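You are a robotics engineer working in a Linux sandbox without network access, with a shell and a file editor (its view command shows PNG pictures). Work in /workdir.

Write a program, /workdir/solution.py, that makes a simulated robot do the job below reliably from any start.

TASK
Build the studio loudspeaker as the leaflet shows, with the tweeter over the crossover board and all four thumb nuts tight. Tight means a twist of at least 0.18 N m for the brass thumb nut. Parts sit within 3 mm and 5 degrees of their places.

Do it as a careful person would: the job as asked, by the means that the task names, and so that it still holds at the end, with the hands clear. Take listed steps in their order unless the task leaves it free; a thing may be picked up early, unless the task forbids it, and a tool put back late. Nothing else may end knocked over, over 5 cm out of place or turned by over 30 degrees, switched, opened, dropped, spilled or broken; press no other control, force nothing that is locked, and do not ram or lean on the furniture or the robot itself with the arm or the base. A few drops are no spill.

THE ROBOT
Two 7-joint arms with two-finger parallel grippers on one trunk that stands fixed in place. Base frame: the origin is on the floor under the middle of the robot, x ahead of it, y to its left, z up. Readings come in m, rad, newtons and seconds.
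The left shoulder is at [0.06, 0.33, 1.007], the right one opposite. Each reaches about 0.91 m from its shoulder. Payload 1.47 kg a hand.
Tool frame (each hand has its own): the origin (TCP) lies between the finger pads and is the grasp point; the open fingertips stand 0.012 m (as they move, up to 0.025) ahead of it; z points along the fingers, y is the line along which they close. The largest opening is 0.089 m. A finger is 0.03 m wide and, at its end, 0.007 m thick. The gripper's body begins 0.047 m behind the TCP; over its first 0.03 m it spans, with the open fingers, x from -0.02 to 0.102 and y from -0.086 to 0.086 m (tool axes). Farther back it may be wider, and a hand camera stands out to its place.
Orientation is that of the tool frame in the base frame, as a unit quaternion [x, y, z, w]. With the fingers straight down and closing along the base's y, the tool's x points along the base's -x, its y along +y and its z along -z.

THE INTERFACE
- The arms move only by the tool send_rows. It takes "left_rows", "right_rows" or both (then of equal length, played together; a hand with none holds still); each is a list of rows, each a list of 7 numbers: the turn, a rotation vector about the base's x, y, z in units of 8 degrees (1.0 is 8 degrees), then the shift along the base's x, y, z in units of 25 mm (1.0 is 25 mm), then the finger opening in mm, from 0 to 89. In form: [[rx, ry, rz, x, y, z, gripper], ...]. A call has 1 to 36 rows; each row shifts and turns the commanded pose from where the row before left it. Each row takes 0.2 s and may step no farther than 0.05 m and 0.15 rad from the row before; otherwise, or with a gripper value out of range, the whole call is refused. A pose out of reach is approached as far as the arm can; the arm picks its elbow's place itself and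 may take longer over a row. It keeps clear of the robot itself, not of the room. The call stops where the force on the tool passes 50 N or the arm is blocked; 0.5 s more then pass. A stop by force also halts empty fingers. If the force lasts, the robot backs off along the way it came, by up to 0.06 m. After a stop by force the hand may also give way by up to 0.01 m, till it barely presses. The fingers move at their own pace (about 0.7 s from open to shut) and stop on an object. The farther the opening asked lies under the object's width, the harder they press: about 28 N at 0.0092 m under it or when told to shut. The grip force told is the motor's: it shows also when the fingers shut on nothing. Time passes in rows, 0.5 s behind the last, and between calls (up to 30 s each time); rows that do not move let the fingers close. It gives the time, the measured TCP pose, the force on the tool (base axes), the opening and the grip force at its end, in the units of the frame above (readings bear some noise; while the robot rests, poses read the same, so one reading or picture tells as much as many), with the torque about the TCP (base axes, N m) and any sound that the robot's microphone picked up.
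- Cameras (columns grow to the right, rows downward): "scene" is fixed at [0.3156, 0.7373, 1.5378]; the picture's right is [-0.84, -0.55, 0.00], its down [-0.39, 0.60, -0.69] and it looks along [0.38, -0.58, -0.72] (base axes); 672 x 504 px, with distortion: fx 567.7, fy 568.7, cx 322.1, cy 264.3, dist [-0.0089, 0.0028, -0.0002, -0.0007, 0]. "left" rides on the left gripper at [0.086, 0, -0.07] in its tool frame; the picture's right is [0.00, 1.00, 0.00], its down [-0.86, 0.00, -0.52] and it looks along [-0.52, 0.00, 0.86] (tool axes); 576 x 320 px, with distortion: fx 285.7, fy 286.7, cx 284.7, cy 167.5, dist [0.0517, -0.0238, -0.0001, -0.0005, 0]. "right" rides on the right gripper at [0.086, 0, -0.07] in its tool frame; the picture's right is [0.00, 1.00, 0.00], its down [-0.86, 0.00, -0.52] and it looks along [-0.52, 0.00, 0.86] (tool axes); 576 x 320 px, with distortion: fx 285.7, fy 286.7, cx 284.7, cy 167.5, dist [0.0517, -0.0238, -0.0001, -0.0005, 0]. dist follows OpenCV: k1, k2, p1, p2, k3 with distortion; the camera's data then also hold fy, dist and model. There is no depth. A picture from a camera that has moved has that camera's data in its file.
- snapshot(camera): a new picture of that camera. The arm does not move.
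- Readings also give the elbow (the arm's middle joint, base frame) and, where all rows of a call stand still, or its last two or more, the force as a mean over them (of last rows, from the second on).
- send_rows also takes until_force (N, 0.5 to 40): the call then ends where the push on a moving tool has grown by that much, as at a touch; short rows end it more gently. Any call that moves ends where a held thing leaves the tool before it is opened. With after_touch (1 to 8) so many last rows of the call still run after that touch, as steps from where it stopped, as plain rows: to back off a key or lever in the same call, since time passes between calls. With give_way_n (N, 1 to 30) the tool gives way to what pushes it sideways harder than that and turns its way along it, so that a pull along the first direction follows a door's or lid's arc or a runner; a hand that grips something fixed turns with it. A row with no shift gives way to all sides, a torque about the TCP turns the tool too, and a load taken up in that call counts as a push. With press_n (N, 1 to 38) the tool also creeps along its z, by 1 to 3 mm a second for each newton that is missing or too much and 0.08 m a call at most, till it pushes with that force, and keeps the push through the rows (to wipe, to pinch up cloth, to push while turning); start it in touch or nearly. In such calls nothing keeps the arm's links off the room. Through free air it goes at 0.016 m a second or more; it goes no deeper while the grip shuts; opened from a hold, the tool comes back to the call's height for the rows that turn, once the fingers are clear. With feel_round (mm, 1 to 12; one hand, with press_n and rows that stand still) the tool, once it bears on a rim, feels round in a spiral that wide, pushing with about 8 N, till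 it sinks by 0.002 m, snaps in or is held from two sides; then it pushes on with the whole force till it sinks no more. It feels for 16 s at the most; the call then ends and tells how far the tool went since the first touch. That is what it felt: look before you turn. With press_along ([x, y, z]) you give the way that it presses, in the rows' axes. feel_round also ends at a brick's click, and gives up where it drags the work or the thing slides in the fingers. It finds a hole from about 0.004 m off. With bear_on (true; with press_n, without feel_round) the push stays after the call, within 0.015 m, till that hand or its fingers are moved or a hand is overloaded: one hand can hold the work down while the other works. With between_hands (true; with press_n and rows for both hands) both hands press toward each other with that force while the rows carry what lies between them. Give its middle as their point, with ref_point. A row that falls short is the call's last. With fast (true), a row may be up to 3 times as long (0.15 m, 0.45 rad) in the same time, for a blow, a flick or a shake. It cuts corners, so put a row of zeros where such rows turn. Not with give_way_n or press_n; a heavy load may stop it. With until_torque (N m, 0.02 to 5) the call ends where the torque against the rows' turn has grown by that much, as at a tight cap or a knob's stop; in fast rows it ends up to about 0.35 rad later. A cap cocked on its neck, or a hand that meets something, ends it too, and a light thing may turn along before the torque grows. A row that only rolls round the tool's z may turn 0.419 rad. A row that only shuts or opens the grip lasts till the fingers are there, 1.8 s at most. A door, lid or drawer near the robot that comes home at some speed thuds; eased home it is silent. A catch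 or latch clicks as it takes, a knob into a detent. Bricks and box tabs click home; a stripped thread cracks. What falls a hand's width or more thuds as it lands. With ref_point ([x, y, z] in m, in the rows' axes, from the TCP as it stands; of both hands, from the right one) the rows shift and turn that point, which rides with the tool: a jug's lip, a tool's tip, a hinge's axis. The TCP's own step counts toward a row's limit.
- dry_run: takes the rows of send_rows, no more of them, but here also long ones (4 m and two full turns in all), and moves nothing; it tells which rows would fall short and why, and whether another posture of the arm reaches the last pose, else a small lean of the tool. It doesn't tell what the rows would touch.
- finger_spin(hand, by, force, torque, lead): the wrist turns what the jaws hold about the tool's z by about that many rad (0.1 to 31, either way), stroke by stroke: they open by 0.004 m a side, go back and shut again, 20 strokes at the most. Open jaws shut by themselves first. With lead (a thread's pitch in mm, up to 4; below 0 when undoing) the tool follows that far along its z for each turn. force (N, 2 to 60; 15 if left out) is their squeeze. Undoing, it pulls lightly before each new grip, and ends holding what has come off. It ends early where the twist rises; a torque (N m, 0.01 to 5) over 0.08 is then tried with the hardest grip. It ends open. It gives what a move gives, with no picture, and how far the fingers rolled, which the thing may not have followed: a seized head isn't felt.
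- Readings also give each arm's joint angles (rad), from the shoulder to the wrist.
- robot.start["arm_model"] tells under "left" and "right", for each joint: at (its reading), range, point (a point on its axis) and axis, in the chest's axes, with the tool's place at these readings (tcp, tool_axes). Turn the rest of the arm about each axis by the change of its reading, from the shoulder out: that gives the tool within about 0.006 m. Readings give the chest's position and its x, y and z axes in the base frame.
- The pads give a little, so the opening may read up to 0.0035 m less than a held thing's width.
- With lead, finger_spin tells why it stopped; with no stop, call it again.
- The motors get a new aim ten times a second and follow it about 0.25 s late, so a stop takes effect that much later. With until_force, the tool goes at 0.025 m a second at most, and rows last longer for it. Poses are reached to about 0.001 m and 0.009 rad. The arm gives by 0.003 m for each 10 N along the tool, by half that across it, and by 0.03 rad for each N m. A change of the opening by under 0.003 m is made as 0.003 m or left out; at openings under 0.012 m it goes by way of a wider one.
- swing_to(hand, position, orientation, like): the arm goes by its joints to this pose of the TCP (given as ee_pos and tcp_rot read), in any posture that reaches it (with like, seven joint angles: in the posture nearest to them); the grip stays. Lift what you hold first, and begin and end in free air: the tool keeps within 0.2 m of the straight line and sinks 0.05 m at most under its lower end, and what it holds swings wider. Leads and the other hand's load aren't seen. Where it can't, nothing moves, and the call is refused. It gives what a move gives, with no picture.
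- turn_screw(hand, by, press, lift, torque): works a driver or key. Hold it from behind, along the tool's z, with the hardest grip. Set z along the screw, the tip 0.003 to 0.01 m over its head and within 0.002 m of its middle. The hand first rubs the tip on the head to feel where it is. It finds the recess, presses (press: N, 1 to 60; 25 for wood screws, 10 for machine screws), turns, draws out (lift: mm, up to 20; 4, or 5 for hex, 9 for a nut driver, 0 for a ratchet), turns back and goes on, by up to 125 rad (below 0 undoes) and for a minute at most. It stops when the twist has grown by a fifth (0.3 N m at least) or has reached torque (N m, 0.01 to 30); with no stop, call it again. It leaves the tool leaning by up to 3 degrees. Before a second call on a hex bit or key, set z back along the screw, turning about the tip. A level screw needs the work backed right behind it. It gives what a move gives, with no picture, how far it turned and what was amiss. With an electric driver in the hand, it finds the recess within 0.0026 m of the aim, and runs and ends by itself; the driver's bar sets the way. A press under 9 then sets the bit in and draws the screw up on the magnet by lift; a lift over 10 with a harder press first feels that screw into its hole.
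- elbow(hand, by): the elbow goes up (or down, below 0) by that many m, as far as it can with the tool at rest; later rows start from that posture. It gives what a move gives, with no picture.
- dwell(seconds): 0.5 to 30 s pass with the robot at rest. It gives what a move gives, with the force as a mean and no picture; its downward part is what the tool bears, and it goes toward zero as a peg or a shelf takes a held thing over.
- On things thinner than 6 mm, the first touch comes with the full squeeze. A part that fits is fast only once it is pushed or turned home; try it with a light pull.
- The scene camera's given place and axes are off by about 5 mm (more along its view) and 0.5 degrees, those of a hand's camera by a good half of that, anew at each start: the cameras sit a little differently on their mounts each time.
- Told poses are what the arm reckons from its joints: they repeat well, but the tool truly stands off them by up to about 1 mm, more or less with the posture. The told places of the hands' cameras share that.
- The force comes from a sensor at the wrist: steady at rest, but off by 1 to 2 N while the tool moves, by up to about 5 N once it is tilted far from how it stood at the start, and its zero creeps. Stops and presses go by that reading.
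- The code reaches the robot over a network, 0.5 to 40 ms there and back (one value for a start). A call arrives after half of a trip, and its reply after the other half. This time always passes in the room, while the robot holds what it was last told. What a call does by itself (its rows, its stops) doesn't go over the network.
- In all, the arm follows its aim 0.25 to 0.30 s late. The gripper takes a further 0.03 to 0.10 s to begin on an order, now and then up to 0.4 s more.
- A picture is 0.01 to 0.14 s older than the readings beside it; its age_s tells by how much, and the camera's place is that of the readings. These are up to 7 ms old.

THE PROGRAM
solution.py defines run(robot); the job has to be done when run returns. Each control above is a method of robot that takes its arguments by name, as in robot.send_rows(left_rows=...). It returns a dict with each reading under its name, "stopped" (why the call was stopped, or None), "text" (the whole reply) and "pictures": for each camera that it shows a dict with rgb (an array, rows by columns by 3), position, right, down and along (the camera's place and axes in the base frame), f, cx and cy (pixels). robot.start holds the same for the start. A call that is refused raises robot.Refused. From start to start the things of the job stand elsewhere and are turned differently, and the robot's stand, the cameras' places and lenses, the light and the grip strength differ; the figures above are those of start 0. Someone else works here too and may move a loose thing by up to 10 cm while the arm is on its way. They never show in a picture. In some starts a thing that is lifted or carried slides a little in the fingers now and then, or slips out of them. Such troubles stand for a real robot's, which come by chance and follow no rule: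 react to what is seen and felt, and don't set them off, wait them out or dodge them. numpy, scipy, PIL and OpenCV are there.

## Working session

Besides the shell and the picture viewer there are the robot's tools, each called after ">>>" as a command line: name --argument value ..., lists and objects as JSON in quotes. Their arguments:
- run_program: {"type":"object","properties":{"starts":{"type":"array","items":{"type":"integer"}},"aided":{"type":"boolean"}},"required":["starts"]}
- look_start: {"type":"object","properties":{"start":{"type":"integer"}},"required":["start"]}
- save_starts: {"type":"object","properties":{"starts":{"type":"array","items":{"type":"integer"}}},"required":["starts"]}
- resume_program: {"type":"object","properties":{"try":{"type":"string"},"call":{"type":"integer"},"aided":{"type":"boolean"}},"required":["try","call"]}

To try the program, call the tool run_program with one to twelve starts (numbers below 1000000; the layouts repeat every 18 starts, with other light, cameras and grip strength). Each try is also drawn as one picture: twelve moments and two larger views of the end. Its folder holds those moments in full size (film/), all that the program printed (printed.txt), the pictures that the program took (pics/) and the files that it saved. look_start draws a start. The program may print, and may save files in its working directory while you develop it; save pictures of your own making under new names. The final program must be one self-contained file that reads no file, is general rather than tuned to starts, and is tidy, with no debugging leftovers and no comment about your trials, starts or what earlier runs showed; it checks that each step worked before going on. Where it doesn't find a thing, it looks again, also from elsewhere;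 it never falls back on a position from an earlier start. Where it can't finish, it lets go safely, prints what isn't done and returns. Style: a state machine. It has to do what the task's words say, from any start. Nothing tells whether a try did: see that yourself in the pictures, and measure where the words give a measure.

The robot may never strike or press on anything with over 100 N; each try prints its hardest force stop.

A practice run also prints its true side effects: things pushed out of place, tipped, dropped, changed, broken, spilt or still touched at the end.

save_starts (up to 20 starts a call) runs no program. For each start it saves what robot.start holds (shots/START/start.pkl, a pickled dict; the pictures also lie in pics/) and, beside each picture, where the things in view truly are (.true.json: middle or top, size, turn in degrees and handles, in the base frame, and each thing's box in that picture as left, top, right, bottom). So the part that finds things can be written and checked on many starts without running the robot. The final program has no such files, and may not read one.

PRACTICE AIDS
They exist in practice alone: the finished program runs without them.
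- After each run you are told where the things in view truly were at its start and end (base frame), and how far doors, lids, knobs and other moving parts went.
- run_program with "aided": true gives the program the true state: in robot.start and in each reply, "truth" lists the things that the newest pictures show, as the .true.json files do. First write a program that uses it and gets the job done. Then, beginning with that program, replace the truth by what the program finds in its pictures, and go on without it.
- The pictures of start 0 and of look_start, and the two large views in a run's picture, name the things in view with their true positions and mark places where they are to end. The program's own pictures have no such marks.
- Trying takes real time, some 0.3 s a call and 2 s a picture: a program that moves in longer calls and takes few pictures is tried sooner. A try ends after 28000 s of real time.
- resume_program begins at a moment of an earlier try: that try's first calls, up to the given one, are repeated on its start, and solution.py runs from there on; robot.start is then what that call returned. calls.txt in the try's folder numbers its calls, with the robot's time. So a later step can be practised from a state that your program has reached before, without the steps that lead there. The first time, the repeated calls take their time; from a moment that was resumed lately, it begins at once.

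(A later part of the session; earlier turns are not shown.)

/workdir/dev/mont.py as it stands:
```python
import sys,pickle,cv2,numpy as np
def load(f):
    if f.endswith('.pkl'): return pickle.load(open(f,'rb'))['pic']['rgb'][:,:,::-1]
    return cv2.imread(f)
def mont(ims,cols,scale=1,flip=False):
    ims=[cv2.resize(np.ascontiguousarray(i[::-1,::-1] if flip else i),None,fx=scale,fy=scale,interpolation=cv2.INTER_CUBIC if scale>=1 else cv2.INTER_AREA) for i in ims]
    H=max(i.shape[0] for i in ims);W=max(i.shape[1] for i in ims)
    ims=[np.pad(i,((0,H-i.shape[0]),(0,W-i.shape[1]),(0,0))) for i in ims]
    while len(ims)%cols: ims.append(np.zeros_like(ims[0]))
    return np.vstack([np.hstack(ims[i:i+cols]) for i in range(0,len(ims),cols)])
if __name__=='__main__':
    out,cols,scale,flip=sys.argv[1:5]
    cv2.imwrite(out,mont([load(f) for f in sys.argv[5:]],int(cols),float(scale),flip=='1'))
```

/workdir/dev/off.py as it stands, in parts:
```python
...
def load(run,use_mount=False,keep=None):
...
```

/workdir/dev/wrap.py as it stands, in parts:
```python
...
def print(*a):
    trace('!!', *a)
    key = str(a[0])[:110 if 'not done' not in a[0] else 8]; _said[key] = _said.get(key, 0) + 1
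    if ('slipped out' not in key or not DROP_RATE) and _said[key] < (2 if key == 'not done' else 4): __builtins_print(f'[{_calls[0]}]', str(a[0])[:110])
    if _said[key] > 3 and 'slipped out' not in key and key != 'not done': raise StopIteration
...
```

```bash
cd /workdir; cat my/g.sh; cat dev/x_early.py; P="FIT |RELAY|SLIDE |NUDGE|!!|drop|found|check|missed|flipped|nut3|slipped" W=170 my/g.sh 038_start70 | head -120; ls runs/038_start70
```

```text
#!/bin/bash
# g.sh RUN [from [to]] : short story of a run
awk -F'[][]' -v a=${2:-0} -v b=${3:-99999} '$2>=a && $2<=b' /workdir/runs/$1/trace.txt | grep -E "${P:-FIT |RELAY|SLIDE |!!|drop|TRUTH}" | grep -v "== \|not done" | sed -E 's/\(stopped in row ([0-9]+) \([a-z]+ hand\): the held.*/slip r\1/; s/the [a-z]+ arm did not get where it was sent//; s/ \[[0-9, ]+\] \[\(/ truth /; s/ +/ /g' | cut -c1-${W:-130}
DROP_RATE = 0.6; MOST_TROUBLES = 50; MOST_STEPS = 600
def STOP(job): return job.state in (State.TIGHTEN,)
Assembly.run_down = lambda self: ([setattr(p, 'gap', 0.0) for p in self.bench.parts], State.CHOOSE)[1]
DROP_EARLY = True; DROP_SEED = 1
[32] RELAY bass port tube (0.599,0.117,t0) right g0 h30/8>h15/8 ease 11.6 to (0.517,-0.220,t0)
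[51] RELAY thumb nut (0.577,-0.103,t0) right g0 h-15/0>h15/0 ease 13.4 to (0.607,-0.205,t0)
[65] drop thumb nut [ 0.5769 -0.103 0.7672] truth [0.588, -0.016, 0.761], 0)]
[65] found L 0.76 [ 0.5885 -0.0161 0.7522] 0 ERR [ 0.5 -0.1 0.2] t0
[73] drop thumb nut [ 0.5885 -0.0161 0.7672] truth [0.588, -0.016, 0.761], 0)]
[73] found L 0.79 [ 0.5882 -0.0157 0.7522] 0 ERR [0.2 0.3 0.2] t0
[73] RELAY thumb nut (0.588,-0.016,t0) right g0 h150/0>h15/0 ease 11.4 to (0.607,-0.205,t0)
[92] SLIDE cabinet (0.717,0.020,t0) left g0 h-90/0>h-90/0 ease 11.8 to (0.634,-0.004,t0)
[107] RELAY thumb nut (0.826,-0.073,t0) right g0 h15/28>h30/28 ease 6.5 to (0.502,-0.040,t0)
[127] FIT damping block (0.583,-0.408,t0) right g0 h6/0>h-0/0 ease 12.4 to (0.636,0.043,t0)
[158] check 0.74 410 [0.325 1.0601 0.0369] [0.28 0.11 0.43] ERR [ 1.1 -0.1 0.7] t0 ERR [ 1.1 -0.1 0.7] t0 ERR [ 1.1 -0.1 0.7] t0
[158] FIT crossover board (0.521,0.216,t0) left g0 h-100/0>h-75/0 ease 8.1 to (0.637,-0.054,t0)
[170] !! fit: the held thing has slipped out
[180] drop crossover board [0.5449 0.0205 0.7672] truth [0.506, 0.031, 0.769], 180)]
[180] found F 0.8 [0.5049 0.032 0.7857] 180 ERR [-1.1 1. -0.3] t180
[180] RELAY crossover board (0.505,0.032,t180) right gP64 h2/32>h165/56 ease 6.0 to (0.530,0.234,t92)
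[210] drop crossover board [0.5568 0.2269 0.7672] truth [0.586, 0.218, 0.769], 180)]
[210] found F 0.86 [0.585 0.2182 0.7858] 179 ERR [-0.8 0.6 -0.2] t180
[210] RELAY crossover board (0.585,0.218,t179) left gP64 h-16/32>h-135/56 ease 6.0 to (0.534,0.218,t92)
[220] !! set_down: the held thing has slipped out
[232] drop crossover board [0.547 0.2304 0.7672] truth [0.565, 0.199, 0.769], 180)]
[232] found F 0.84 [0.5639 0.1988 0.7857] 178 ERR [-1.1 0.3 -0.3] t180
[232] RELAY crossover board (0.564,0.199,t178) left gP64 h-4/32>h-120/56 ease 6.5 to (0.537,0.216,t92)
[260] drop crossover board [0.5522 0.239 0.7672] truth [0.563, 0.238, 0.775], 119)]
[260] found F 0.73 [0.5606 0.2539 0.7827] 119 ERR [-0.8 1.1 -0.6] t119
[260] RELAY crossover board (0.561,0.254,t119) left g0 h96/32>h-30/42 ease 1.4 to (0.557,0.224,t45)
[267] !! take: the fingers met something on their way to the crossover board
[280] drop crossover board [0.5631 0.2292 0.7672] truth [0.563, 0.238, 0.775], 119)]
[280] found F 0.73 [0.5603 0.2536 0.7825] 119 ERR [-1.1 0.8 -0.8] t119
[280] RELAY crossover board (0.560,0.254,t119) left g0 h96/32>h-30/42 ease -2.7 to (0.557,0.224,t45)
[288] !! take: the fingers met something on their way to the crossover board
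[301] drop crossover board [0.5632 0.2293 0.7672] truth [0.563, 0.238, 0.775], 119)]
[301] found F 0.73 [0.5603 0.2539 0.7826] 119 ERR [-1. 1.1 -0.6] t119
[301] RELAY crossover board (0.560,0.254,t119) left g0 h96/32>h-30/42 ease -6.7 to (0.557,0.224,t45)
[308] !! take: the fingers met something on their way to the crossover board
[321] drop crossover board [0.5634 0.2294 0.7672] truth [0.563, 0.238, 0.775], 119)]
[321] found F 0.73 [0.5605 0.2538 0.7827] 119 ERR [-0.7 1. -0.6] t119
[321] RELAY crossover board (0.561,0.254,t119) left g0 h97/32>h-30/42 ease -10.7 to (0.557,0.224,t45)
[328] !! take: the fingers met something on their way to the crossover board
calls.txt
film
film.png
log.pkl
pics
printed.txt
solution.py
states.pkl
trace.txt
```

View /workdir/runs/038_start70/film.png

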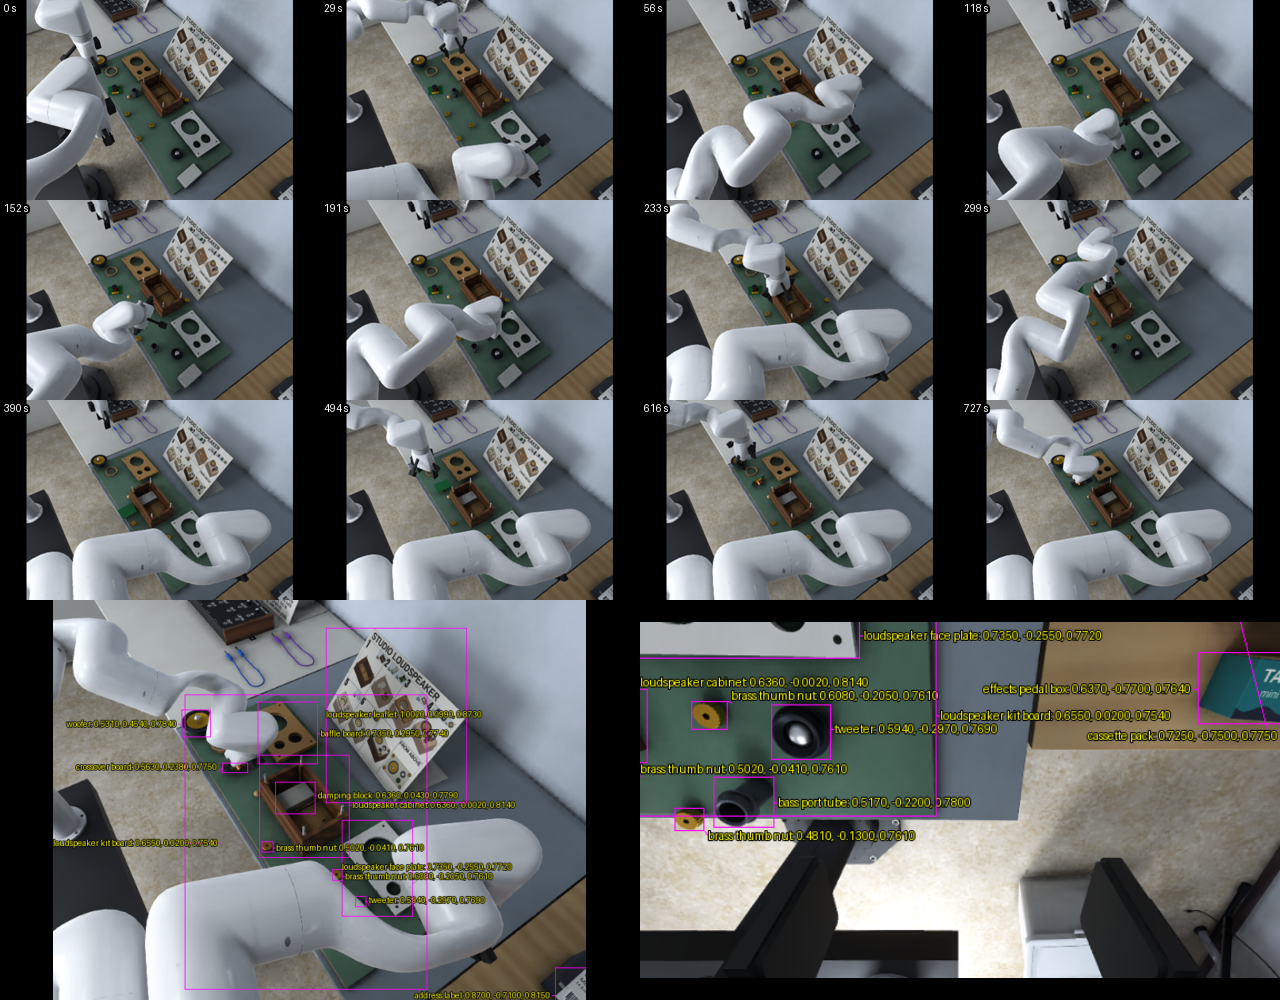

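```bash
cd /workdir; P="." W=200 my/g.sh 038_start70 105 180; ls runs/038_start70/film; ls runs/038_start70/pics | tr '\n' ' ' | cut -c1-1500
```

```text
[107] look again 0.77 0.77 554 [-1.0436 0.5524 -0.5875] -0.18 ERR [-0.5 1.3 -0.8] t0
[107] RELAY thumb nut (0.826,-0.073,t0) right g0 h15/28>h30/28 ease 6.5 to (0.502,-0.040,t0)
[110] look again 1 1 56 [-0.19 0.13 -0.12] 0 ERR [ 0.7 -0.4 0.1] t0
[113] look again 0.96 0.91 112 [ 0.1 -0.03 -0.18] 0 ERR [ 0.8 -0.4 -0.1] t0
[116] grip 0.0255 27.9 [ 0.1 -0.8 0.3] [0.6486 0.4118 0.0473] [ 0.47 1.14 -0.25]
[117] carry 33 60 111 131 115 75 50 33 22 20 15
[120] load 0.59 41 [-0.3152 -0.0618 -0.0454] [0.01 0.01 0.01]
[120] load 0.57 47 [-1.42 -0.02 0.43] [ 0. -5.48 -0.02] ERR [ 0.8 0.7 -0.2] t1
[122] set down 0.004 [ 0.1 -0.6 0.5]
[127] look again 0.88 0.88 57 [ 0.4108 -0.1016 -0.0685] 0 ERR [0.1 0.6 0.1] t0
[127] FIT damping block (0.583,-0.408,t0) right g0 h6/0>h-0/0 ease 12.4 to (0.636,0.043,t0)
[127] twisted [ 1.43 -0.02 -0.86 2.41 -0.16 0.26 0.19]
[131] look again 0.87 0.87 142 [-0.11 -0.03 0. ] -0.12 ERR [-0.1 -0.3 0.2] t0
[134] look again 0.84 0.78 282 [-0.26 -0.04 -0.07] 0.05 ERR [-0.3 -0.3 0.1] t0
[138] grip 0.0561 27.9 [-0.2 -0.7 0.9] [ 0.12 -0.29 1.07] [-0.06 0.43 -0.09]
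[139] carry 12 47 47 69 69 80 134 134 134 134 134 134 142
[142] load 0.58 112 [ 0.07 -0.01 0.01] [ 0. 0.01 -0.02]
[142] load 0.71 112 [ 0.09 -0.04 0.48] [ 0. -0.09 -0.03] ERR [ 0.7 -0.5 0.3] t0
[142] work 0.77 502 [ 1.01 -1.51 0.54] 0.23 ERR [ 0.5 -0.2 -0.3] t0
[142] align [ 0.68 -0.74 -117.56] [ 0.11 -0.1 -0.14]
[147] load 0.39 66 [ 0. -0. 0.] [0. 0. 0.]
[147] load 1 65 [ 0.02 -0.05 0.67] [ 0.01 -0.14 0.02]
[147] SLID ERR [ 0.3 -0.2 0.5] t0
[147] work 0.72 612 [0.2 0.05 0.09] -0.02 ERR [ 0.7 -0.2 -0.2] t0
[147] align [ 0.22 -0.03 0.29] [ 0.11 -0.24 -0.14]
[148] short by 2.606 [ 0.1 -0.7 0.1] [ 0.28 -0.17]
[158] work 0.69 1781 [0.06 0.12 0.79] -0.04 ERR [ 0.7 -0.1 0.6] t0
[158] check 0.74 410 [0.325 1.0601 0.0369] [0.28 0.11 0.43] ERR [ 1.1 -0.1 0.7] t0 ERR [ 1.1 -0.1 0.7] t0 ERR [ 1.1 -0.1 0.7] t0
[158] FIT crossover board (0.521,0.216,t0) left g0 h-100/0>h-75/0 ease 8.1 to (0.637,-0.054,t0)
[161] look again 0.93 0.93 190 [-0.5484 -0.6708 -0.0938] -0.02 ERR [-0.6 -0. 0.1] t0
[164] look again 0.91 0.91 369 [ 0.02 0.13 -0.18] 0.04 ERR [-0.5 0.1 -0.1] t0
[167] grip 0.0337 27.8 [0.2 0. 0.1] [-0.17 -0.12 -0.53] [0.24 0.28 0.01]
[168] carry 27 81 135 135 135 135 135 135 135
[170] ~ send_rows TEST: the held thing left the tool | 
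[170] !! fit: the held thing has slipped out
[180] drop crossover board [0.5449 0.0205 0.7672] truth [0.506, 0.031, 0.769], 180)]
[180] found F 0.8 [0.5049 0.032 0.7857] 180 ERR [-1.1 1. -0.3] t180
[180] neighbour thumb nut 0 0 [0. 0. 0.]
[180] neighbour thumb nut 0.87 226 [-1.35 -0.07 -0.68]
[180] RELAY crossover board (0.505,0.032,t180) right gP64 h2/32>h165/56 ease 6.0 to (0.530,0.234,t92)
00_0s.png
01_29s.png
02_56s.png
03_118s.png
04_152s.png
05_191s.png
06_233s.png
07_299s.png
08_390s.png
09_494s.png
10_616s.png
11_727s.png
000_left.json 000_left.png 000_right.json 000_right.png 000_scene.json 000_scene.png 004_left.json 004_left.png 006_left.json 006_left.png 008_left.json 008_left.png 012_right.json 012_right.png 014_right.json 014_right.png 017_right.json 017_right.png 020_left.json 020_left.png 022_left.json 022_left.png 025_left.json 025_left.png 027_left.json 027_left.png 031_right.json 031_right.png 034_right.json 034_right.png 036_right.json 036_right.png 039_right.json 039_right.png 043_right.json 043_right.png 046_right.json 046_right.png 055_right.json 055_right.png 063_right.json 063_right.png 066_right.json 066_right.png 069_right.json 069_right.png 073_right.json 073_right.png 075_right.json 075_right.png 077_right.json 077_right.png 080_right.json 080_right.png 083_right.json 083_right.png 085_right.json 085_right.png 087_right.json 087_right.png 090_right.json 090_right.png 093_right.json 093_right.png 096_right.json 096_right.png 104_right.json 104_right.png 112_right.json 112_right.png 116_left.json 116_left.png 119_left.json 119_left.png 130_left.json 130_left.png 133_right.json 133_right.png 137_right.json 137_right.png 145_right.json 145_right.png 152_right.json 152_right.png 157_right.json 157_right.png 160_right.json 160_right.png 169_right.json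 169_right.png 174_right.json 174_right.png 182_right.json 182_right.png 184_right.json 184_right.png 186_right.json 186_right.png 190_left.json 190_left.png 193_left.json 193_left.png 204_left.json 204_left.png 206_left.json 206_le
```

```bash
cd /workdir; cat dev/off.py | head -80; ls dev my | tr '\n' ' '; sed -n 1,200p dev/debug.py 2>/dev/null | head -5; cat build.py
```

```text
import glob,pickle,json,sys,time,os
src="".join(open(f).read() for f in sorted(glob.glob("/workdir/src/*.py"))+["/workdir/dev/trace.py"])
exec(compile(src,'src','exec'),globals())
sys.path.insert(0,'/workdir/dev')
from mont import mont
np.set_printoptions(precision=4, suppress=True, linewidth=170)
class FakeHand:
    def __init__(s,side): s.side=side; s.mount_error=np.zeros(6); s.balance=(0.0,0.0,np.log(85)); s.board_z=None; s.sign=1 if side=='left' else -1
def load(run,use_mount=False,keep=None):
    log=pickle.load(open(f'/workdir/runs/{run}/log.pkl','rb'))
    if keep: log=keep(log)
    H={s:FakeHand(s) for s in ('left','right')}; out=[]
    for e in log:
        h=H[e['side']]; h.pose=Pose(e['p'],e['R']); h.opening=e['opening']
        if use_mount: h.mount_error=e['mount']; h.board_z=e['board_z']
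        p=Picture(e['data'],h); p.tag=e['tag']; p.entry=e; out.append(p)
    return H,out
def truth(n):
    T={}
    for f in glob.glob(f'/workdir/shots/{n%18}/pics/*.true.json'):
        for t in json.load(open(f))['things']:
            T[(t['name'],tuple(t['centre']))]=t
    T=list(T.values()); y0=Y0[n%18]
    for name,c,z in (('loudspeaker cabinet',(.717,y0,.814),(.752,.876)),('baffle board',(.735,y0+.275,.774),(.768,.78)),('loudspeaker face plate',(.735,y0-.275,.772),(.768,.776))):
        if not any(t['name']==name for t in T): T.append(dict(name=name,centre=list(c),yaw=-90,tilt=0,foot_top_z=z))
    return T
Y0={}
for y,ns in ((.12,(0,1,13)),(.07,(7,8,17)),(.02,(3,4,5,6,11,12,15,16)),(-.03,(2,9,14)),(-.08,(10,))):
    for n in ns: Y0[n]=y
def tpose(t): return Pose.flat(t['centre'][0],t['centre'][1],t['foot_top_z'][0],np.radians(t['yaw']+90))
def bgr(p): return np.ascontiguousarray(np.asarray(p.data['rgb'])[:,:,::-1])
def overlay(p,items,scale=2,screens=(),crop=None):
    im=cv2.resize(bgr(p),None,fx=scale,fy=scale,interpolation=cv2.INTER_CUBIC)
    for kind,pose in items:
        s=p.edges(kind,pose,screens)
        for uv in p.project(pose.apply(s[:,:3])):
            cv2.circle(im,tuple(np.round(((uv+0.5)*scale-0.5)*16).astype(int)),8,(0,0,255),-1,cv2.LINE_AA,4)
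    if crop is not None:
        c=(p.project(np.array(crop[0]))*scale).astype(int); r=crop[1]*scale
        im=np.pad(im,((r,r),(r,r),(0,0)))[c[1]:c[1]+2*r,c[0]:c[0]+2*r]
    return im
def bytag(P,*tags): return [next(p for p in P if p.tag==t) for t in tags]
def snaps(run,names,hand):
    out=[]
    for nm in names:
        d=pickle.load(open(f'/workdir/runs/{run}/snap_{nm}.pkl','rb')); r=d['rep']; s=hand.side
        if s+'_ee_pos' not in r: continue
        hand.pose=Pose(np.array(r[s+'_ee_pos']),Rotation.from_quat(r[s+'_tcp_rot']).as_matrix()); hand.opening=r[s+'_opening']
        if norm(hand.pose.p-d['pic']['position'])>.13: continue
        p=Picture(d['pic'],hand); p.tag=nm; out.append(p)
    return out
def zoom(p,items,centre,r,size=420,screens=(),gamma=.6):
    im=overlay(p,[],4,crop=(centre,r)); im=(255*(im/255)**gamma).astype(np.uint8)
    c=(p.project(np.array(centre))*4).astype(int)-4*r; k=size/im.shape[0]; im=cv2.resize(im,(size,size),interpolation=cv2.INTER_CUBIC)
    for kind,pose in items:
        s=p.edges(kind,pose,screens)
        for uv in p.project(pose.apply(s[:,:3])): cv2.circle(im,tuple(np.round((((uv+.5)*4-c)*k-.5)*16).astype(int)),12,(0,0,255),-1,cv2.LINE_AA,4)
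    return im
def fit_model(make,params,groups,free,rounds=4,sig=2.0):
    """make(**params)->Kind; groups: [[pose,pictures,screens,freedom]]"""
    from scipy.optimize import least_squares
    names=list(free); x0=np.array([params[k] for k in names],float)
    for it in range(rounds):
        kind=make(**params); M=[]
        for gi,(pose,pics,screens,fr) in enumerate(groups):
            for p in pics:
                s=p.edges(kind,pose,screens)
                if not len(s): continue
                px,ac,fo=p.find_edges(pose.apply(s[:,:3]),s[:,3:]@pose.R.T,[5,4,3,2,2,2][it])
                eye=pose.local(p.camera.p)
                def allp(k):
                    o=k.solids if k.outline is None else k.outline
                    return np.vstack([np.zeros((0,6)),*k.marks,*k.sunk_marks,*[e for so in o for e in (so.rims(),so.flanks(eye))]])[:,:3]
                A=allp(kind); idx=np.argmin(norm(s[fo,None,:3]-A[None]),1); J=[]
                for k in names:
                    for d in (.01,-.01):
                        B=allp(make(**{**params,k:params[k]+d}))
                        if B.shape==A.shape: break
                    J.append((B-A)[idx]/d)
                M.append((gi,p,A[idx],np.array(J),px[fo],ac[fo]))
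dev: base.py explore1.py explore2.py explore3.py explore4.py gather.py gather2.py gather3.py log.py meas.py mont.py off.py show.py sub.py trace.py wrap.py x_drop.py x_early.py x_short.py  my: a.png b.png d0left.npy d0right.npy e.py e_few.py e_hand.py e_orbit.py e_spin.py ed1.py ed2.py ed3.py ed4.py final_a.py final_ok_030.py g.sh m0.png m1.png m2.png o1.txt o2.txt src_ctx2 src_ctx3 src_ctx4 src_ctx6a src_ctx7a src_ctx8a t1.py t10.py t11.py t12.py t13.py t14.py t15.py t16.py t17.py t18.py t19.py t2.py t20.py t21.py t22.py t23.py t24.py t25.py t26.py t27.py t28.py t29.py t3.py t30.py t31.py t32.py t33.py t34.py t35.py t36.py t37.py t38.py t39.py t4.py t40.py t5.py t6.py t7.py t8.py t9.py """build.py final | dev [extra.py] [--resume RUN CALL]"""
import os,sys,glob,pickle,zlib,base64,re
src=''.join(open(f).read() for f in sorted(glob.glob('/workdir/src/*.py')))
a=sys.argv[1:]
if a[0]=='final':
    src=''.join(l for l in src.splitlines(True) if not l.rstrip().endswith('#D'))
else:
    src+=open('/workdir/dev/trace.py').read()+open('/workdir/dev/wrap.py').read()
    if '--resume' in a:
        i=a.index('--resume'); run,call=a[i+1],int(a[i+2]); a=a[:i]
        S=pickle.load(open(f'/workdir/runs/{run}/states.pkl','rb')); key=[k for k in S if k[0]==call and k[1].startswith(os.environ.get('S',''))][0]
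        n=int(re.search(r'start(\d+)',run).group(1))%18
        st=pickle.load(open(f'/workdir/shots/{n}/start.pkl','rb')); st={k:v for k,v in st.items() if k!='pictures'}
        src+=f"RESUME = {base64.b64encode(zlib.compress(pickle.dumps((call,st,S[key])))).decode()!r}\n"; print(key)
    for f in a[1:]: src+=open(f).read()
open('/workdir/solution.py','w').write(src); compile(src,'s','exec')
```

```bash
cd /workdir; cat dev/trace.py dev/wrap.py dev/show.py; cat > my/t41.py <<'E'
import pickle,sys
log=pickle.load(open(f'/workdir/runs/{sys.argv[1]}/log.pkl','rb'))
print(log[0].keys())
for e in log:
    T=e.get('truth') or []
    print(e['tag'],[tuple(round(v,3) for v in t['centre']) for t in T if sys.argv[2] in t['name']])
E
timeout 100 python3 my/t41.py 038_start70 nut | cut -c1-150 | head -60
```

```text
import pickle, base64, zlib, os, time
np.set_printoptions(precision=4, suppress=True, linewidth=170)
_lines = []; _pics = []; _states = {}; _calls = [0]; _shown = []
QUIET = True
def trace(*a):
    _lines.append(f'[{_calls[0]}] ' + ' '.join(np.array2string(x, precision=4 if np.abs(x).max() < 1.1 and x.size and abs(x.flat[0]) > .3 else 2) if isinstance(x, np.ndarray) else f'{x:.4g}' if isinstance(x, float) else str(x) for x in a))
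    if not QUIET: __builtins_print(_lines[-1])
__builtins_print = say = print
def describe(m):
    a = split_attitude((m.thing.pose @ m.grasp).R); c = split_attitude((m.target @ m.grasp).R)
    return (f'{"FIT" if m.seat else "SLIDE" if m.route else "RELAY"} {m.thing.kind.name} ({m.thing.pose.p[0]:.3f},{m.thing.pose.p[1]:.3f},t{m.thing.pose.tilt/DEG:.0f}) {m.hand.side} '
            f'g{m.thing.kind.grips.index(m.grip) if m.grip in m.thing.kind.grips else f"P{m.grip.width/MM:.0f}"} h{a[0]/DEG:.0f}/{norm(a[1])/DEG:.0f}>h{c[0]/DEG:.0f}/{norm(c[1])/DEG:.0f} ease {m.ease*1e3:.1f} to ({m.target.p[0]:.3f},{m.target.p[1]:.3f},t{m.target.tilt/DEG:.0f})')
def shown(picture, kind, pose, screens=()):
    s = picture.edges(kind, pose, screens)
    for t in sorted(getattr(picture, 'entry', {}).get('truth') or [], key=lambda t: norm(t['centre'] - pose.p)):
        if kind.name in t['name']:
            _lines[-1] += f"   ERR {np.round((pose.apply(UP * (.124 if kind is CABINET else kind.height) / 2) - t['centre']) / MM, 1)} t{t['tilt']}"; break
    if hasattr(picture, 'entry'): picture.entry['dots'].append(picture.project(pose.apply(s[:, :3]))); picture.entry['fits'].append((kind.name, pose.p, pose.R))
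KINDS = {k.name: k for k in (KIT_BOARD, CABINET, *LEAFLET_ORDER)}
def _enc(x):
    if isinstance(x, Pose): return ('P', x.p, x.R, next((i for i, s in enumerate(NUT_SEATS) if s is x), None))
    if isinstance(x, Grip) and not any(x in k.grips for k in KINDS.values()): return ('M', {k: _enc(v) for k, v in vars(x).items()})
    if isinstance(x, Grip): return ('G', *[(k.name, k.grips.index(x)) for k in KINDS.values() if x in k.grips][0])
    if isinstance(x, (list, tuple)): return ('L', [_enc(v) for v in x])
    return ('V', x)
def _dec(x):
    if x[0] == 'P': return NUT_SEATS[x[3]] if x[3] is not None else Pose(x[1], x[2])
    if x[0] == 'M': return Grip(**{k: _dec(v) for k, v in x[1].items()})
    if x[0] == 'G': return KINDS[x[1]].grips[x[2]]
    if x[0] == 'L': return tuple(_dec(v) for v in x[1])
    return x[1]
def checkpoint(job):
    b = job.bench; things = [b.board, b.cabinet, *b.parts]; m = job.move
    _states[_calls[0], job.state.name] = dict(
        things=[{k: _enc(v) for k, v in vars(t).items() if k != 'kind'} for t in things],
        hands=[{k: _enc(v) for k, v in vars(h).items() if k not in ('robot',)} for h in pickle_hands(job)],
        move=m and dict({k: _enc(v) for k, v in vars(m).items() if k not in ('hand', 'thing')}, hand=job.hands.index(m.hand), thing=things.index(m.thing)),
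        job={k: v for k, v in vars(job).items() if isinstance(v, (int, float))}, state=job.state.name, hand=job.hands.index(job.hand))
    _states[_calls[0], job.state.name] = pickle.loads(pickle.dumps(_states[_calls[0], job.state.name]))
    trace('==', job.state.name)
    if STOP(job): job.state = State.DONE; raise StopIteration
def pickle_hands(job): return job.hands
def STOP(job): return False
def restore(job, s):
    b = job.bench; things = [b.board, b.cabinet, *b.parts]
    for t, d in zip(things, s['things']):
        for k, v in d.items(): setattr(t, k, _dec(v))
    for k, y in ((BAFFLE, 275), (FACE_PLATE, -275)):
        if b.board.pose and not b.part(k).rails: b.part(k).rails = b.board.pose @ place(79, y, 16)
    for h, d in zip(job.hands, s['hands']):
        for k, v in d.items():
            if k not in ('parked', 'drawn_in'): setattr(h, k, _dec(v))
    if s['move']:
        d = dict(s['move']); hand, thing = job.hands[d.pop('hand')], things[d.pop('thing')]
        job.move = Move(hand=hand, thing=thing, **{k: _dec(v) for k, v in d.items()})
    vars(job).update(s['job']); job.state = State[s['state']]
    job.hand = job.hands[s['hand']] if 'hand' in s else job.move.hand if job.move else job.hands[0]
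def note_drop(thing, point, pictures):
    if not pictures or not hasattr(pictures[-1], 'entry'): return
    pictures[-1].entry['drop'] = (thing.kind.name, point, [p.entry['tag'] for p in pictures])
    seen = {(t['name'], tuple(t['centre'])): t for p in pictures for t in p.entry['truth'] or [] if thing.kind.name in t['name']}
    trace('  drop', thing.kind.name, point, [p.entry['tag'] for p in pictures], [(t['centre'], t['tilt']) for t in sorted(seen.values(), key=lambda t: norm((t['centre'] - point)[:2]))][:1])
_picture = Hand.picture; _truth = []
def _logged(self):
    p = _picture(self)
    p.entry = dict(data=p.data, side=self.side, p=p.tool.p, R=p.tool.R, opening=self.opening, tag=_calls[0], mount=self.mount_error.copy(), dots=[], fits=[], board_z=None)
    p.entry['truth'] = _truth[0] if _truth else None
    _pics.append(p.entry)
    return p
Hand.picture = _logged
def print(*a):
    trace('!!', *a)
    key = str(a[0])[:110 if 'not done' not in a[0] else 8]; _said[key] = _said.get(key, 0) + 1
    if ('slipped out' not in key or not DROP_RATE) and _said[key] < (2 if key == 'not done' else 4): __builtins_print(f'[{_calls[0]}]', str(a[0])[:110])
    if _said[key] > 3 and 'slipped out' not in key and key != 'not done': raise StopIteration
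_said = {}
DROP_EARLY = False; DROP_RATE = 0.0; DROP_SEED = 0; DROP_KINDS = None
class Counting:
    def __init__(s, robot, start=None):
        s.r = robot; s.start = start or robot.start; s.Refused = robot.Refused; s.job = None; s.move = None; s.left = None
        s.rng = np.random.default_rng([DROP_SEED, int(1e4 * abs(s.start['left_ee_pos'][0])), int(1e4 * abs(s.start['right_ee_pos'][1]))])
    def test_drop(s, kw):
        """practice only: lets go in mid-carry so that the recovery can be tested"""
        m = s.job.move
        if not (DROP_RATE and m and m.held and s.job.state in (State.TAKE, State.FIT, State.SET_DOWN)): return None
        if m is not s.move:
            s.move = m; way = norm(m.target.p - m.thing.pose.p) + (.16 if m.seat else .03)
            s.left = s.rng.uniform(0, way) * (s.rng.random() if DROP_EARLY else 1) if s.rng.random() < DROP_RATE and (not DROP_KINDS or m.thing.kind.name in DROP_KINDS) else np.inf
        key = m.hand.side + '_rows'; rows = kw.get(key)
        if not rows or len(kw) > 1: return None
        for i, row in enumerate(rows):
            s.left -= norm(np.array(row[3:6])) * ROW_SHIFT
            if s.left < 0:
                s.left = np.inf; wide = min(m.hand.opening / MM + 7, 89)
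                reply = dict(s.r.send_rows(**{key: [*rows[:i], [*row[:6], wide], [0] * 6 + [wide], [0] * 6 + [wide], [0] * 6 + [max(row[6], 12.5) if row[6] > 12 else row[6]]]}))
                reply['stopped'] = 'TEST: the held thing left the tool'
                return reply
    def __getattr__(s, name):
        def call(**kw):
            _calls[0] += 1
            reply = name == 'send_rows' and s.test_drop(kw) or getattr(s.r, name)(**kw)
            if reply.get('stopped') and 'as much as was asked' not in reply['stopped'] or name == 'finger_spin' or 'feel_round' in kw: trace('    ~', name, reply.get('stopped'), '|', reply['text'].split(']]')[-1].split('truth')[0][:TEXT].replace('\n', ' ; ') if not reply.get('stopped') else '')
            if reply.get('truth') is not None: _truth[:] = [reply['truth']]
            return reply
        return call
TEXT = 600
RESUME = None
def EXPERIMENT(job): job.run()
def run(robot):
    import traceback
    t0 = time.process_time()
    try:
        if RESUME:
            call, start, state = pickle.loads(zlib.decompress(base64.b64decode(RESUME)))
            _calls[0] = call
            job = Assembly(Counting(robot, {**start, **robot.start})); restore(job, state)
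        else:
            job = Assembly(Counting(robot))
        job.robot.job = job
        EXPERIMENT(job)
    except StopIteration: pass
    except Exception: __builtins_print(traceback.format_exc()[-1500:])
    __builtins_print('calls', _calls[0], 'pics', len(_pics), 'cpu', round(time.process_time() - t0))
    open('trace.txt', 'w').write('\n'.join(_lines) + '\n')
    pickle.dump(_pics, open('log.pkl', 'wb')); pickle.dump(_states, open('states.pkl', 'wb'))
"""show.py RUN cols scale tag... : pictures with fitted dots (tag may be a-b)"""
import sys,pickle,cv2,numpy as np
sys.path.insert(0,'/workdir/dev'); from mont import mont
L=pickle.load(open(f'/workdir/runs/{sys.argv[1]}/log.pkl','rb')); sc=float(sys.argv[3]); ims=[]
want=lambda t: any(int(x.split('-')[0])<=t<=int(x.split('-')[-1]) for x in sys.argv[4:])
for e in L:
    if not want(e['tag']): continue
    im=(255*(np.asarray(e['data']['rgb'])[:,:,::-1]/255)**0.75).astype(np.uint8); im=cv2.resize(im,None,fx=sc,fy=sc,interpolation=cv2.INTER_CUBIC)
    for d,c in zip(e['dots'],[(0,0,255),(0,255,255),(255,0,255),(255,255,0)]*3):
        for uv in d: cv2.circle(im,tuple(np.round(((uv+.5)*sc-.5)*16).astype(int)),10,c,-1,cv2.LINE_AA,4)
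    cv2.putText(im,f"{e['tag']}{e['side'][0]}",(4,16),0,.55,(255,255,255),2); ims.append(im)
cv2.imwrite('/workdir/my/a.png',mont(ims,int(sys.argv[2]))); print(len(ims))
dict_keys(['data', 'side', 'p', 'R', 'opening', 'tag', 'mount', 'dots', 'fits', 'board_z', 'truth'])
3 [(0.576, -0.103, 0.761), (0.481, -0.13, 0.761), (0.825, -0.073, 0.761), (0.502, 0.027, 0.761)]
5 [(0.576, -0.103, 0.761), (0.481, -0.13, 0.761), (0.825, -0.073, 0.761), (0.502, 0.027, 0.761)]
7 [(0.576, -0.103, 0.761), (0.481, -0.13, 0.761), (0.825, -0.073, 0.761), (0.502, 0.027, 0.761)]
10 [(0.576, -0.103, 0.761), (0.481, -0.13, 0.761), (0.825, -0.073, 0.761), (0.502, 0.027, 0.761)]
12 [(0.576, -0.103, 0.761), (0.481, -0.13, 0.761), (0.825, -0.073, 0.761), (0.502, 0.027, 0.761)]
14 [(0.576, -0.103, 0.761), (0.481, -0.13, 0.761), (0.825, -0.073, 0.761), (0.502, 0.027, 0.761)]
16 [(0.576, -0.103, 0.761), (0.481, -0.13, 0.761), (0.825, -0.073, 0.761), (0.502, 0.027, 0.761)]
18 [(0.576, -0.103, 0.761), (0.481, -0.13, 0.761), (0.825, -0.073, 0.761), (0.502, 0.027, 0.761)]
20 [(0.576, -0.103, 0.761), (0.481, -0.13, 0.761), (0.825, -0.073, 0.761), (0.502, 0.027, 0.761)]
22 [(0.576, -0.103, 0.761), (0.481, -0.13, 0.761), (0.825, -0.073, 0.761), (0.502, 0.027, 0.761)]
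25 [(0.576, -0.103, 0.761), (0.481, -0.13, 0.761), (0.825, -0.073, 0.761), (0.502, 0.027, 0.761)]
27 [(0.576, -0.103, 0.761), (0.481, -0.13, 0.761), (0.825, -0.073, 0.761), (0.502, 0.027, 0.761)]
29 [(0.576, -0.103, 0.761), (0.481, -0.13, 0.761), (0.825, -0.073, 0.761), (0.502, 0.027, 0.761)]
31 [(0.576, -0.103, 0.761), (0.481, -0.13, 0.761), (0.825, -0.073, 0.761), (0.502, 0.027, 0.761)]
34 [(0.576, -0.103, 0.761), (0.481, -0.13, 0.761), (0.825, -0.073, 0.761), (0.502, 0.027, 0.761)]
37 [(0.576, -0.103, 0.761), (0.481, -0.13, 0.761), (0.825, -0.073, 0.761), (0.502, 0.027, 0.761)]
44 [(0.576, -0.103, 0.761), (0.481, -0.13, 0.761), (0.825, -0.073, 0.761), (0.502, 0.027, 0.761)]
51 [(0.576, -0.103, 0.761), (0.481, -0.13, 0.761), (0.825, -0.073, 0.761), (0.502, 0.027, 0.761)]
53 [(0.576, -0.103, 0.761), (0.481, -0.13, 0.761), (0.825, -0.073, 0.761), (0.502, 0.027, 0.761)]
56 [(0.582, -0.058, 0.761), (0.481, -0.13, 0.761), (0.825, -0.073, 0.761), (0.502, 0.027, 0.761)]
59 [(0.588, -0.016, 0.761), (0.481, -0.13, 0.761), (0.825, -0.073, 0.761), (0.502, 0.027, 0.761)]
61 [(0.588, -0.016, 0.761), (0.481, -0.13, 0.761), (0.825, -0.073, 0.761), (0.502, 0.027, 0.761)]
63 [(0.588, -0.016, 0.761), (0.481, -0.13, 0.761), (0.825, -0.073, 0.761), (0.502, 0.027, 0.761)]
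65 [(0.588, -0.016, 0.761), (0.481, -0.13, 0.761), (0.825, -0.073, 0.761), (0.502, 0.027, 0.761)]
67 [(0.588, -0.016, 0.761), (0.481, -0.13, 0.761), (0.825, -0.073, 0.761), (0.502, 0.027, 0.761)]
69 [(0.588, -0.016, 0.761), (0.481, -0.13, 0.761), (0.825, -0.073, 0.761), (0.502, 0.027, 0.761)]
71 [(0.588, -0.016, 0.761), (0.481, -0.13, 0.761), (0.825, -0.073, 0.761), (0.502, 0.027, 0.761)]
73 [(0.588, -0.016, 0.761), (0.481, -0.13, 0.761), (0.825, -0.073, 0.761), (0.502, 0.027, 0.761)]
75 [(0.588, -0.016, 0.761), (0.481, -0.13, 0.761), (0.825, -0.073, 0.761), (0.502, 0.027, 0.761)]
78 [(0.588, -0.016, 0.761), (0.481, -0.13, 0.761), (0.825, -0.073, 0.761), (0.502, 0.027, 0.761)]
85 [(0.607, -0.205, 0.776), (0.481, -0.13, 0.761), (0.825, -0.073, 0.761), (0.502, 0.027, 0.761)]
92 [(0.608, -0.205, 0.761), (0.481, -0.13, 0.761), (0.825, -0.073, 0.761), (0.502, 0.027, 0.761)]
95 [(0.608, -0.205, 0.761), (0.481, -0.13, 0.761), (0.825, -0.073, 0.761), (0.502, 0.027, 0.761)]
98 [(0.608, -0.205, 0.761), (0.481, -0.13, 0.761), (0.825, -0.073, 0.761), (0.502, 0.027, 0.761)]
107 [(0.608, -0.205, 0.761), (0.481, -0.13, 0.761), (0.825, -0.073, 0.761), (0.502, 0.027, 0.761)]
110 [(0.608, -0.205, 0.761), (0.481, -0.13, 0.761), (0.825, -0.073, 0.761), (0.502, 0.027, 0.761)]
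113 [(0.608, -0.205, 0.761), (0.481, -0.13, 0.761), (0.825, -0.073, 0.761), (0.502, 0.027, 0.761)]
120 [(0.608, -0.205, 0.761), (0.481, -0.13, 0.761), (0.501, -0.041, 0.776), (0.502, 0.027, 0.761)]
127 [(0.608, -0.205, 0.761), (0.481, -0.13, 0.761), (0.502, -0.041, 0.761), (0.502, 0.027, 0.761)]
131 [(0.608, -0.205, 0.761), (0.481, -0.13, 0.761), (0.502, -0.041, 0.761), (0.502, 0.027, 0.761)]
134 [(0.608, -0.205, 0.761), (0.481, -0.13, 0.761), (0.502, -0.041, 0.761), (0.502, 0.027, 0.761)]
142 [(0.608, -0.205, 0.761), (0.481, -0.13, 0.761), (0.502, -0.041, 0.761), (0.502, 0.027, 0.761)]
147 [(0.608, -0.205, 0.761), (0.481, -0.13, 0.761), (0.502, -0.041, 0.761), (0.502, 0.027, 0.761)]
154 [(0.608, -0.205, 0.761), (0.481, -0.13, 0.761), (0.502, -0.041, 0.761), (0.502, 0.027, 0.761)]
156 [(0.608, -0.205, 0.761), (0.481, -0.13, 0.761), (0.502, -0.041, 0.761), (0.502, 0.027, 0.761)]
158 [(0.608, -0.205, 0.761), (0.481, -0.13, 0.761), (0.502, -0.041, 0.761), (0.502, 0.027, 0.761)]
161 [(0.608, -0.205, 0.761), (0.481, -0.13, 0.761), (0.502, -0.041, 0.761), (0.502, 0.027, 0.761)]
164 [(0.608, -0.205, 0.761), (0.481, -0.13, 0.761), (0.502, -0.041, 0.761), (0.502, 0.027, 0.761)]
174 [(0.608, -0.205, 0.761), (0.481, -0.13, 0.761), (0.502, -0.041, 0.761), (0.326, 0.006, 0.009)]
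176 [(0.608, -0.205, 0.761), (0.481, -0.13, 0.761), (0.502, -0.041, 0.761), (0.326, 0.006, 0.009)]
178 [(0.608, -0.205, 0.761), (0.481, -0.13, 0.761), (0.502, -0.041, 0.761), (0.326, 0.006, 0.009)]
180 [(0.608, -0.205, 0.761), (0.481, -0.13, 0.761), (0.502, -0.041, 0.761), (0.326, 0.006, 0.009)]
183 [(0.608, -0.205, 0.761), (0.481, -0.13, 0.761), (0.502, -0.041, 0.761), (0.326, 0.006, 0.009)]
186 [(0.608, -0.205, 0.761), (0.481, -0.13, 0.761), (0.502, -0.041, 0.761), (0.326, 0.006, 0.009)]
194 [(0.608, -0.205, 0.761), (0.481, -0.13, 0.761), (0.502, -0.041, 0.761), (0.326, 0.006, 0.009)]
201 [(0.608, -0.205, 0.761), (0.481, -0.13, 0.761), (0.502, -0.041, 0.761), (0.326, 0.006, 0.009)]
204 [(0.608, -0.205, 0.761), (0.481, -0.13, 0.761), (0.502, -0.041, 0.761), (0.326, 0.006, 0.009)]
206 [(0.608, -0.205, 0.761), (0.481, -0.13, 0.761), (0.502, -0.041, 0.761), (0.326, 0.006, 0.009)]
208 [(0.608, -0.205, 0.761), (0.481, -0.13, 0.761), (0.502, -0.041, 0.761), (0.326, 0.006, 0.009)]
```

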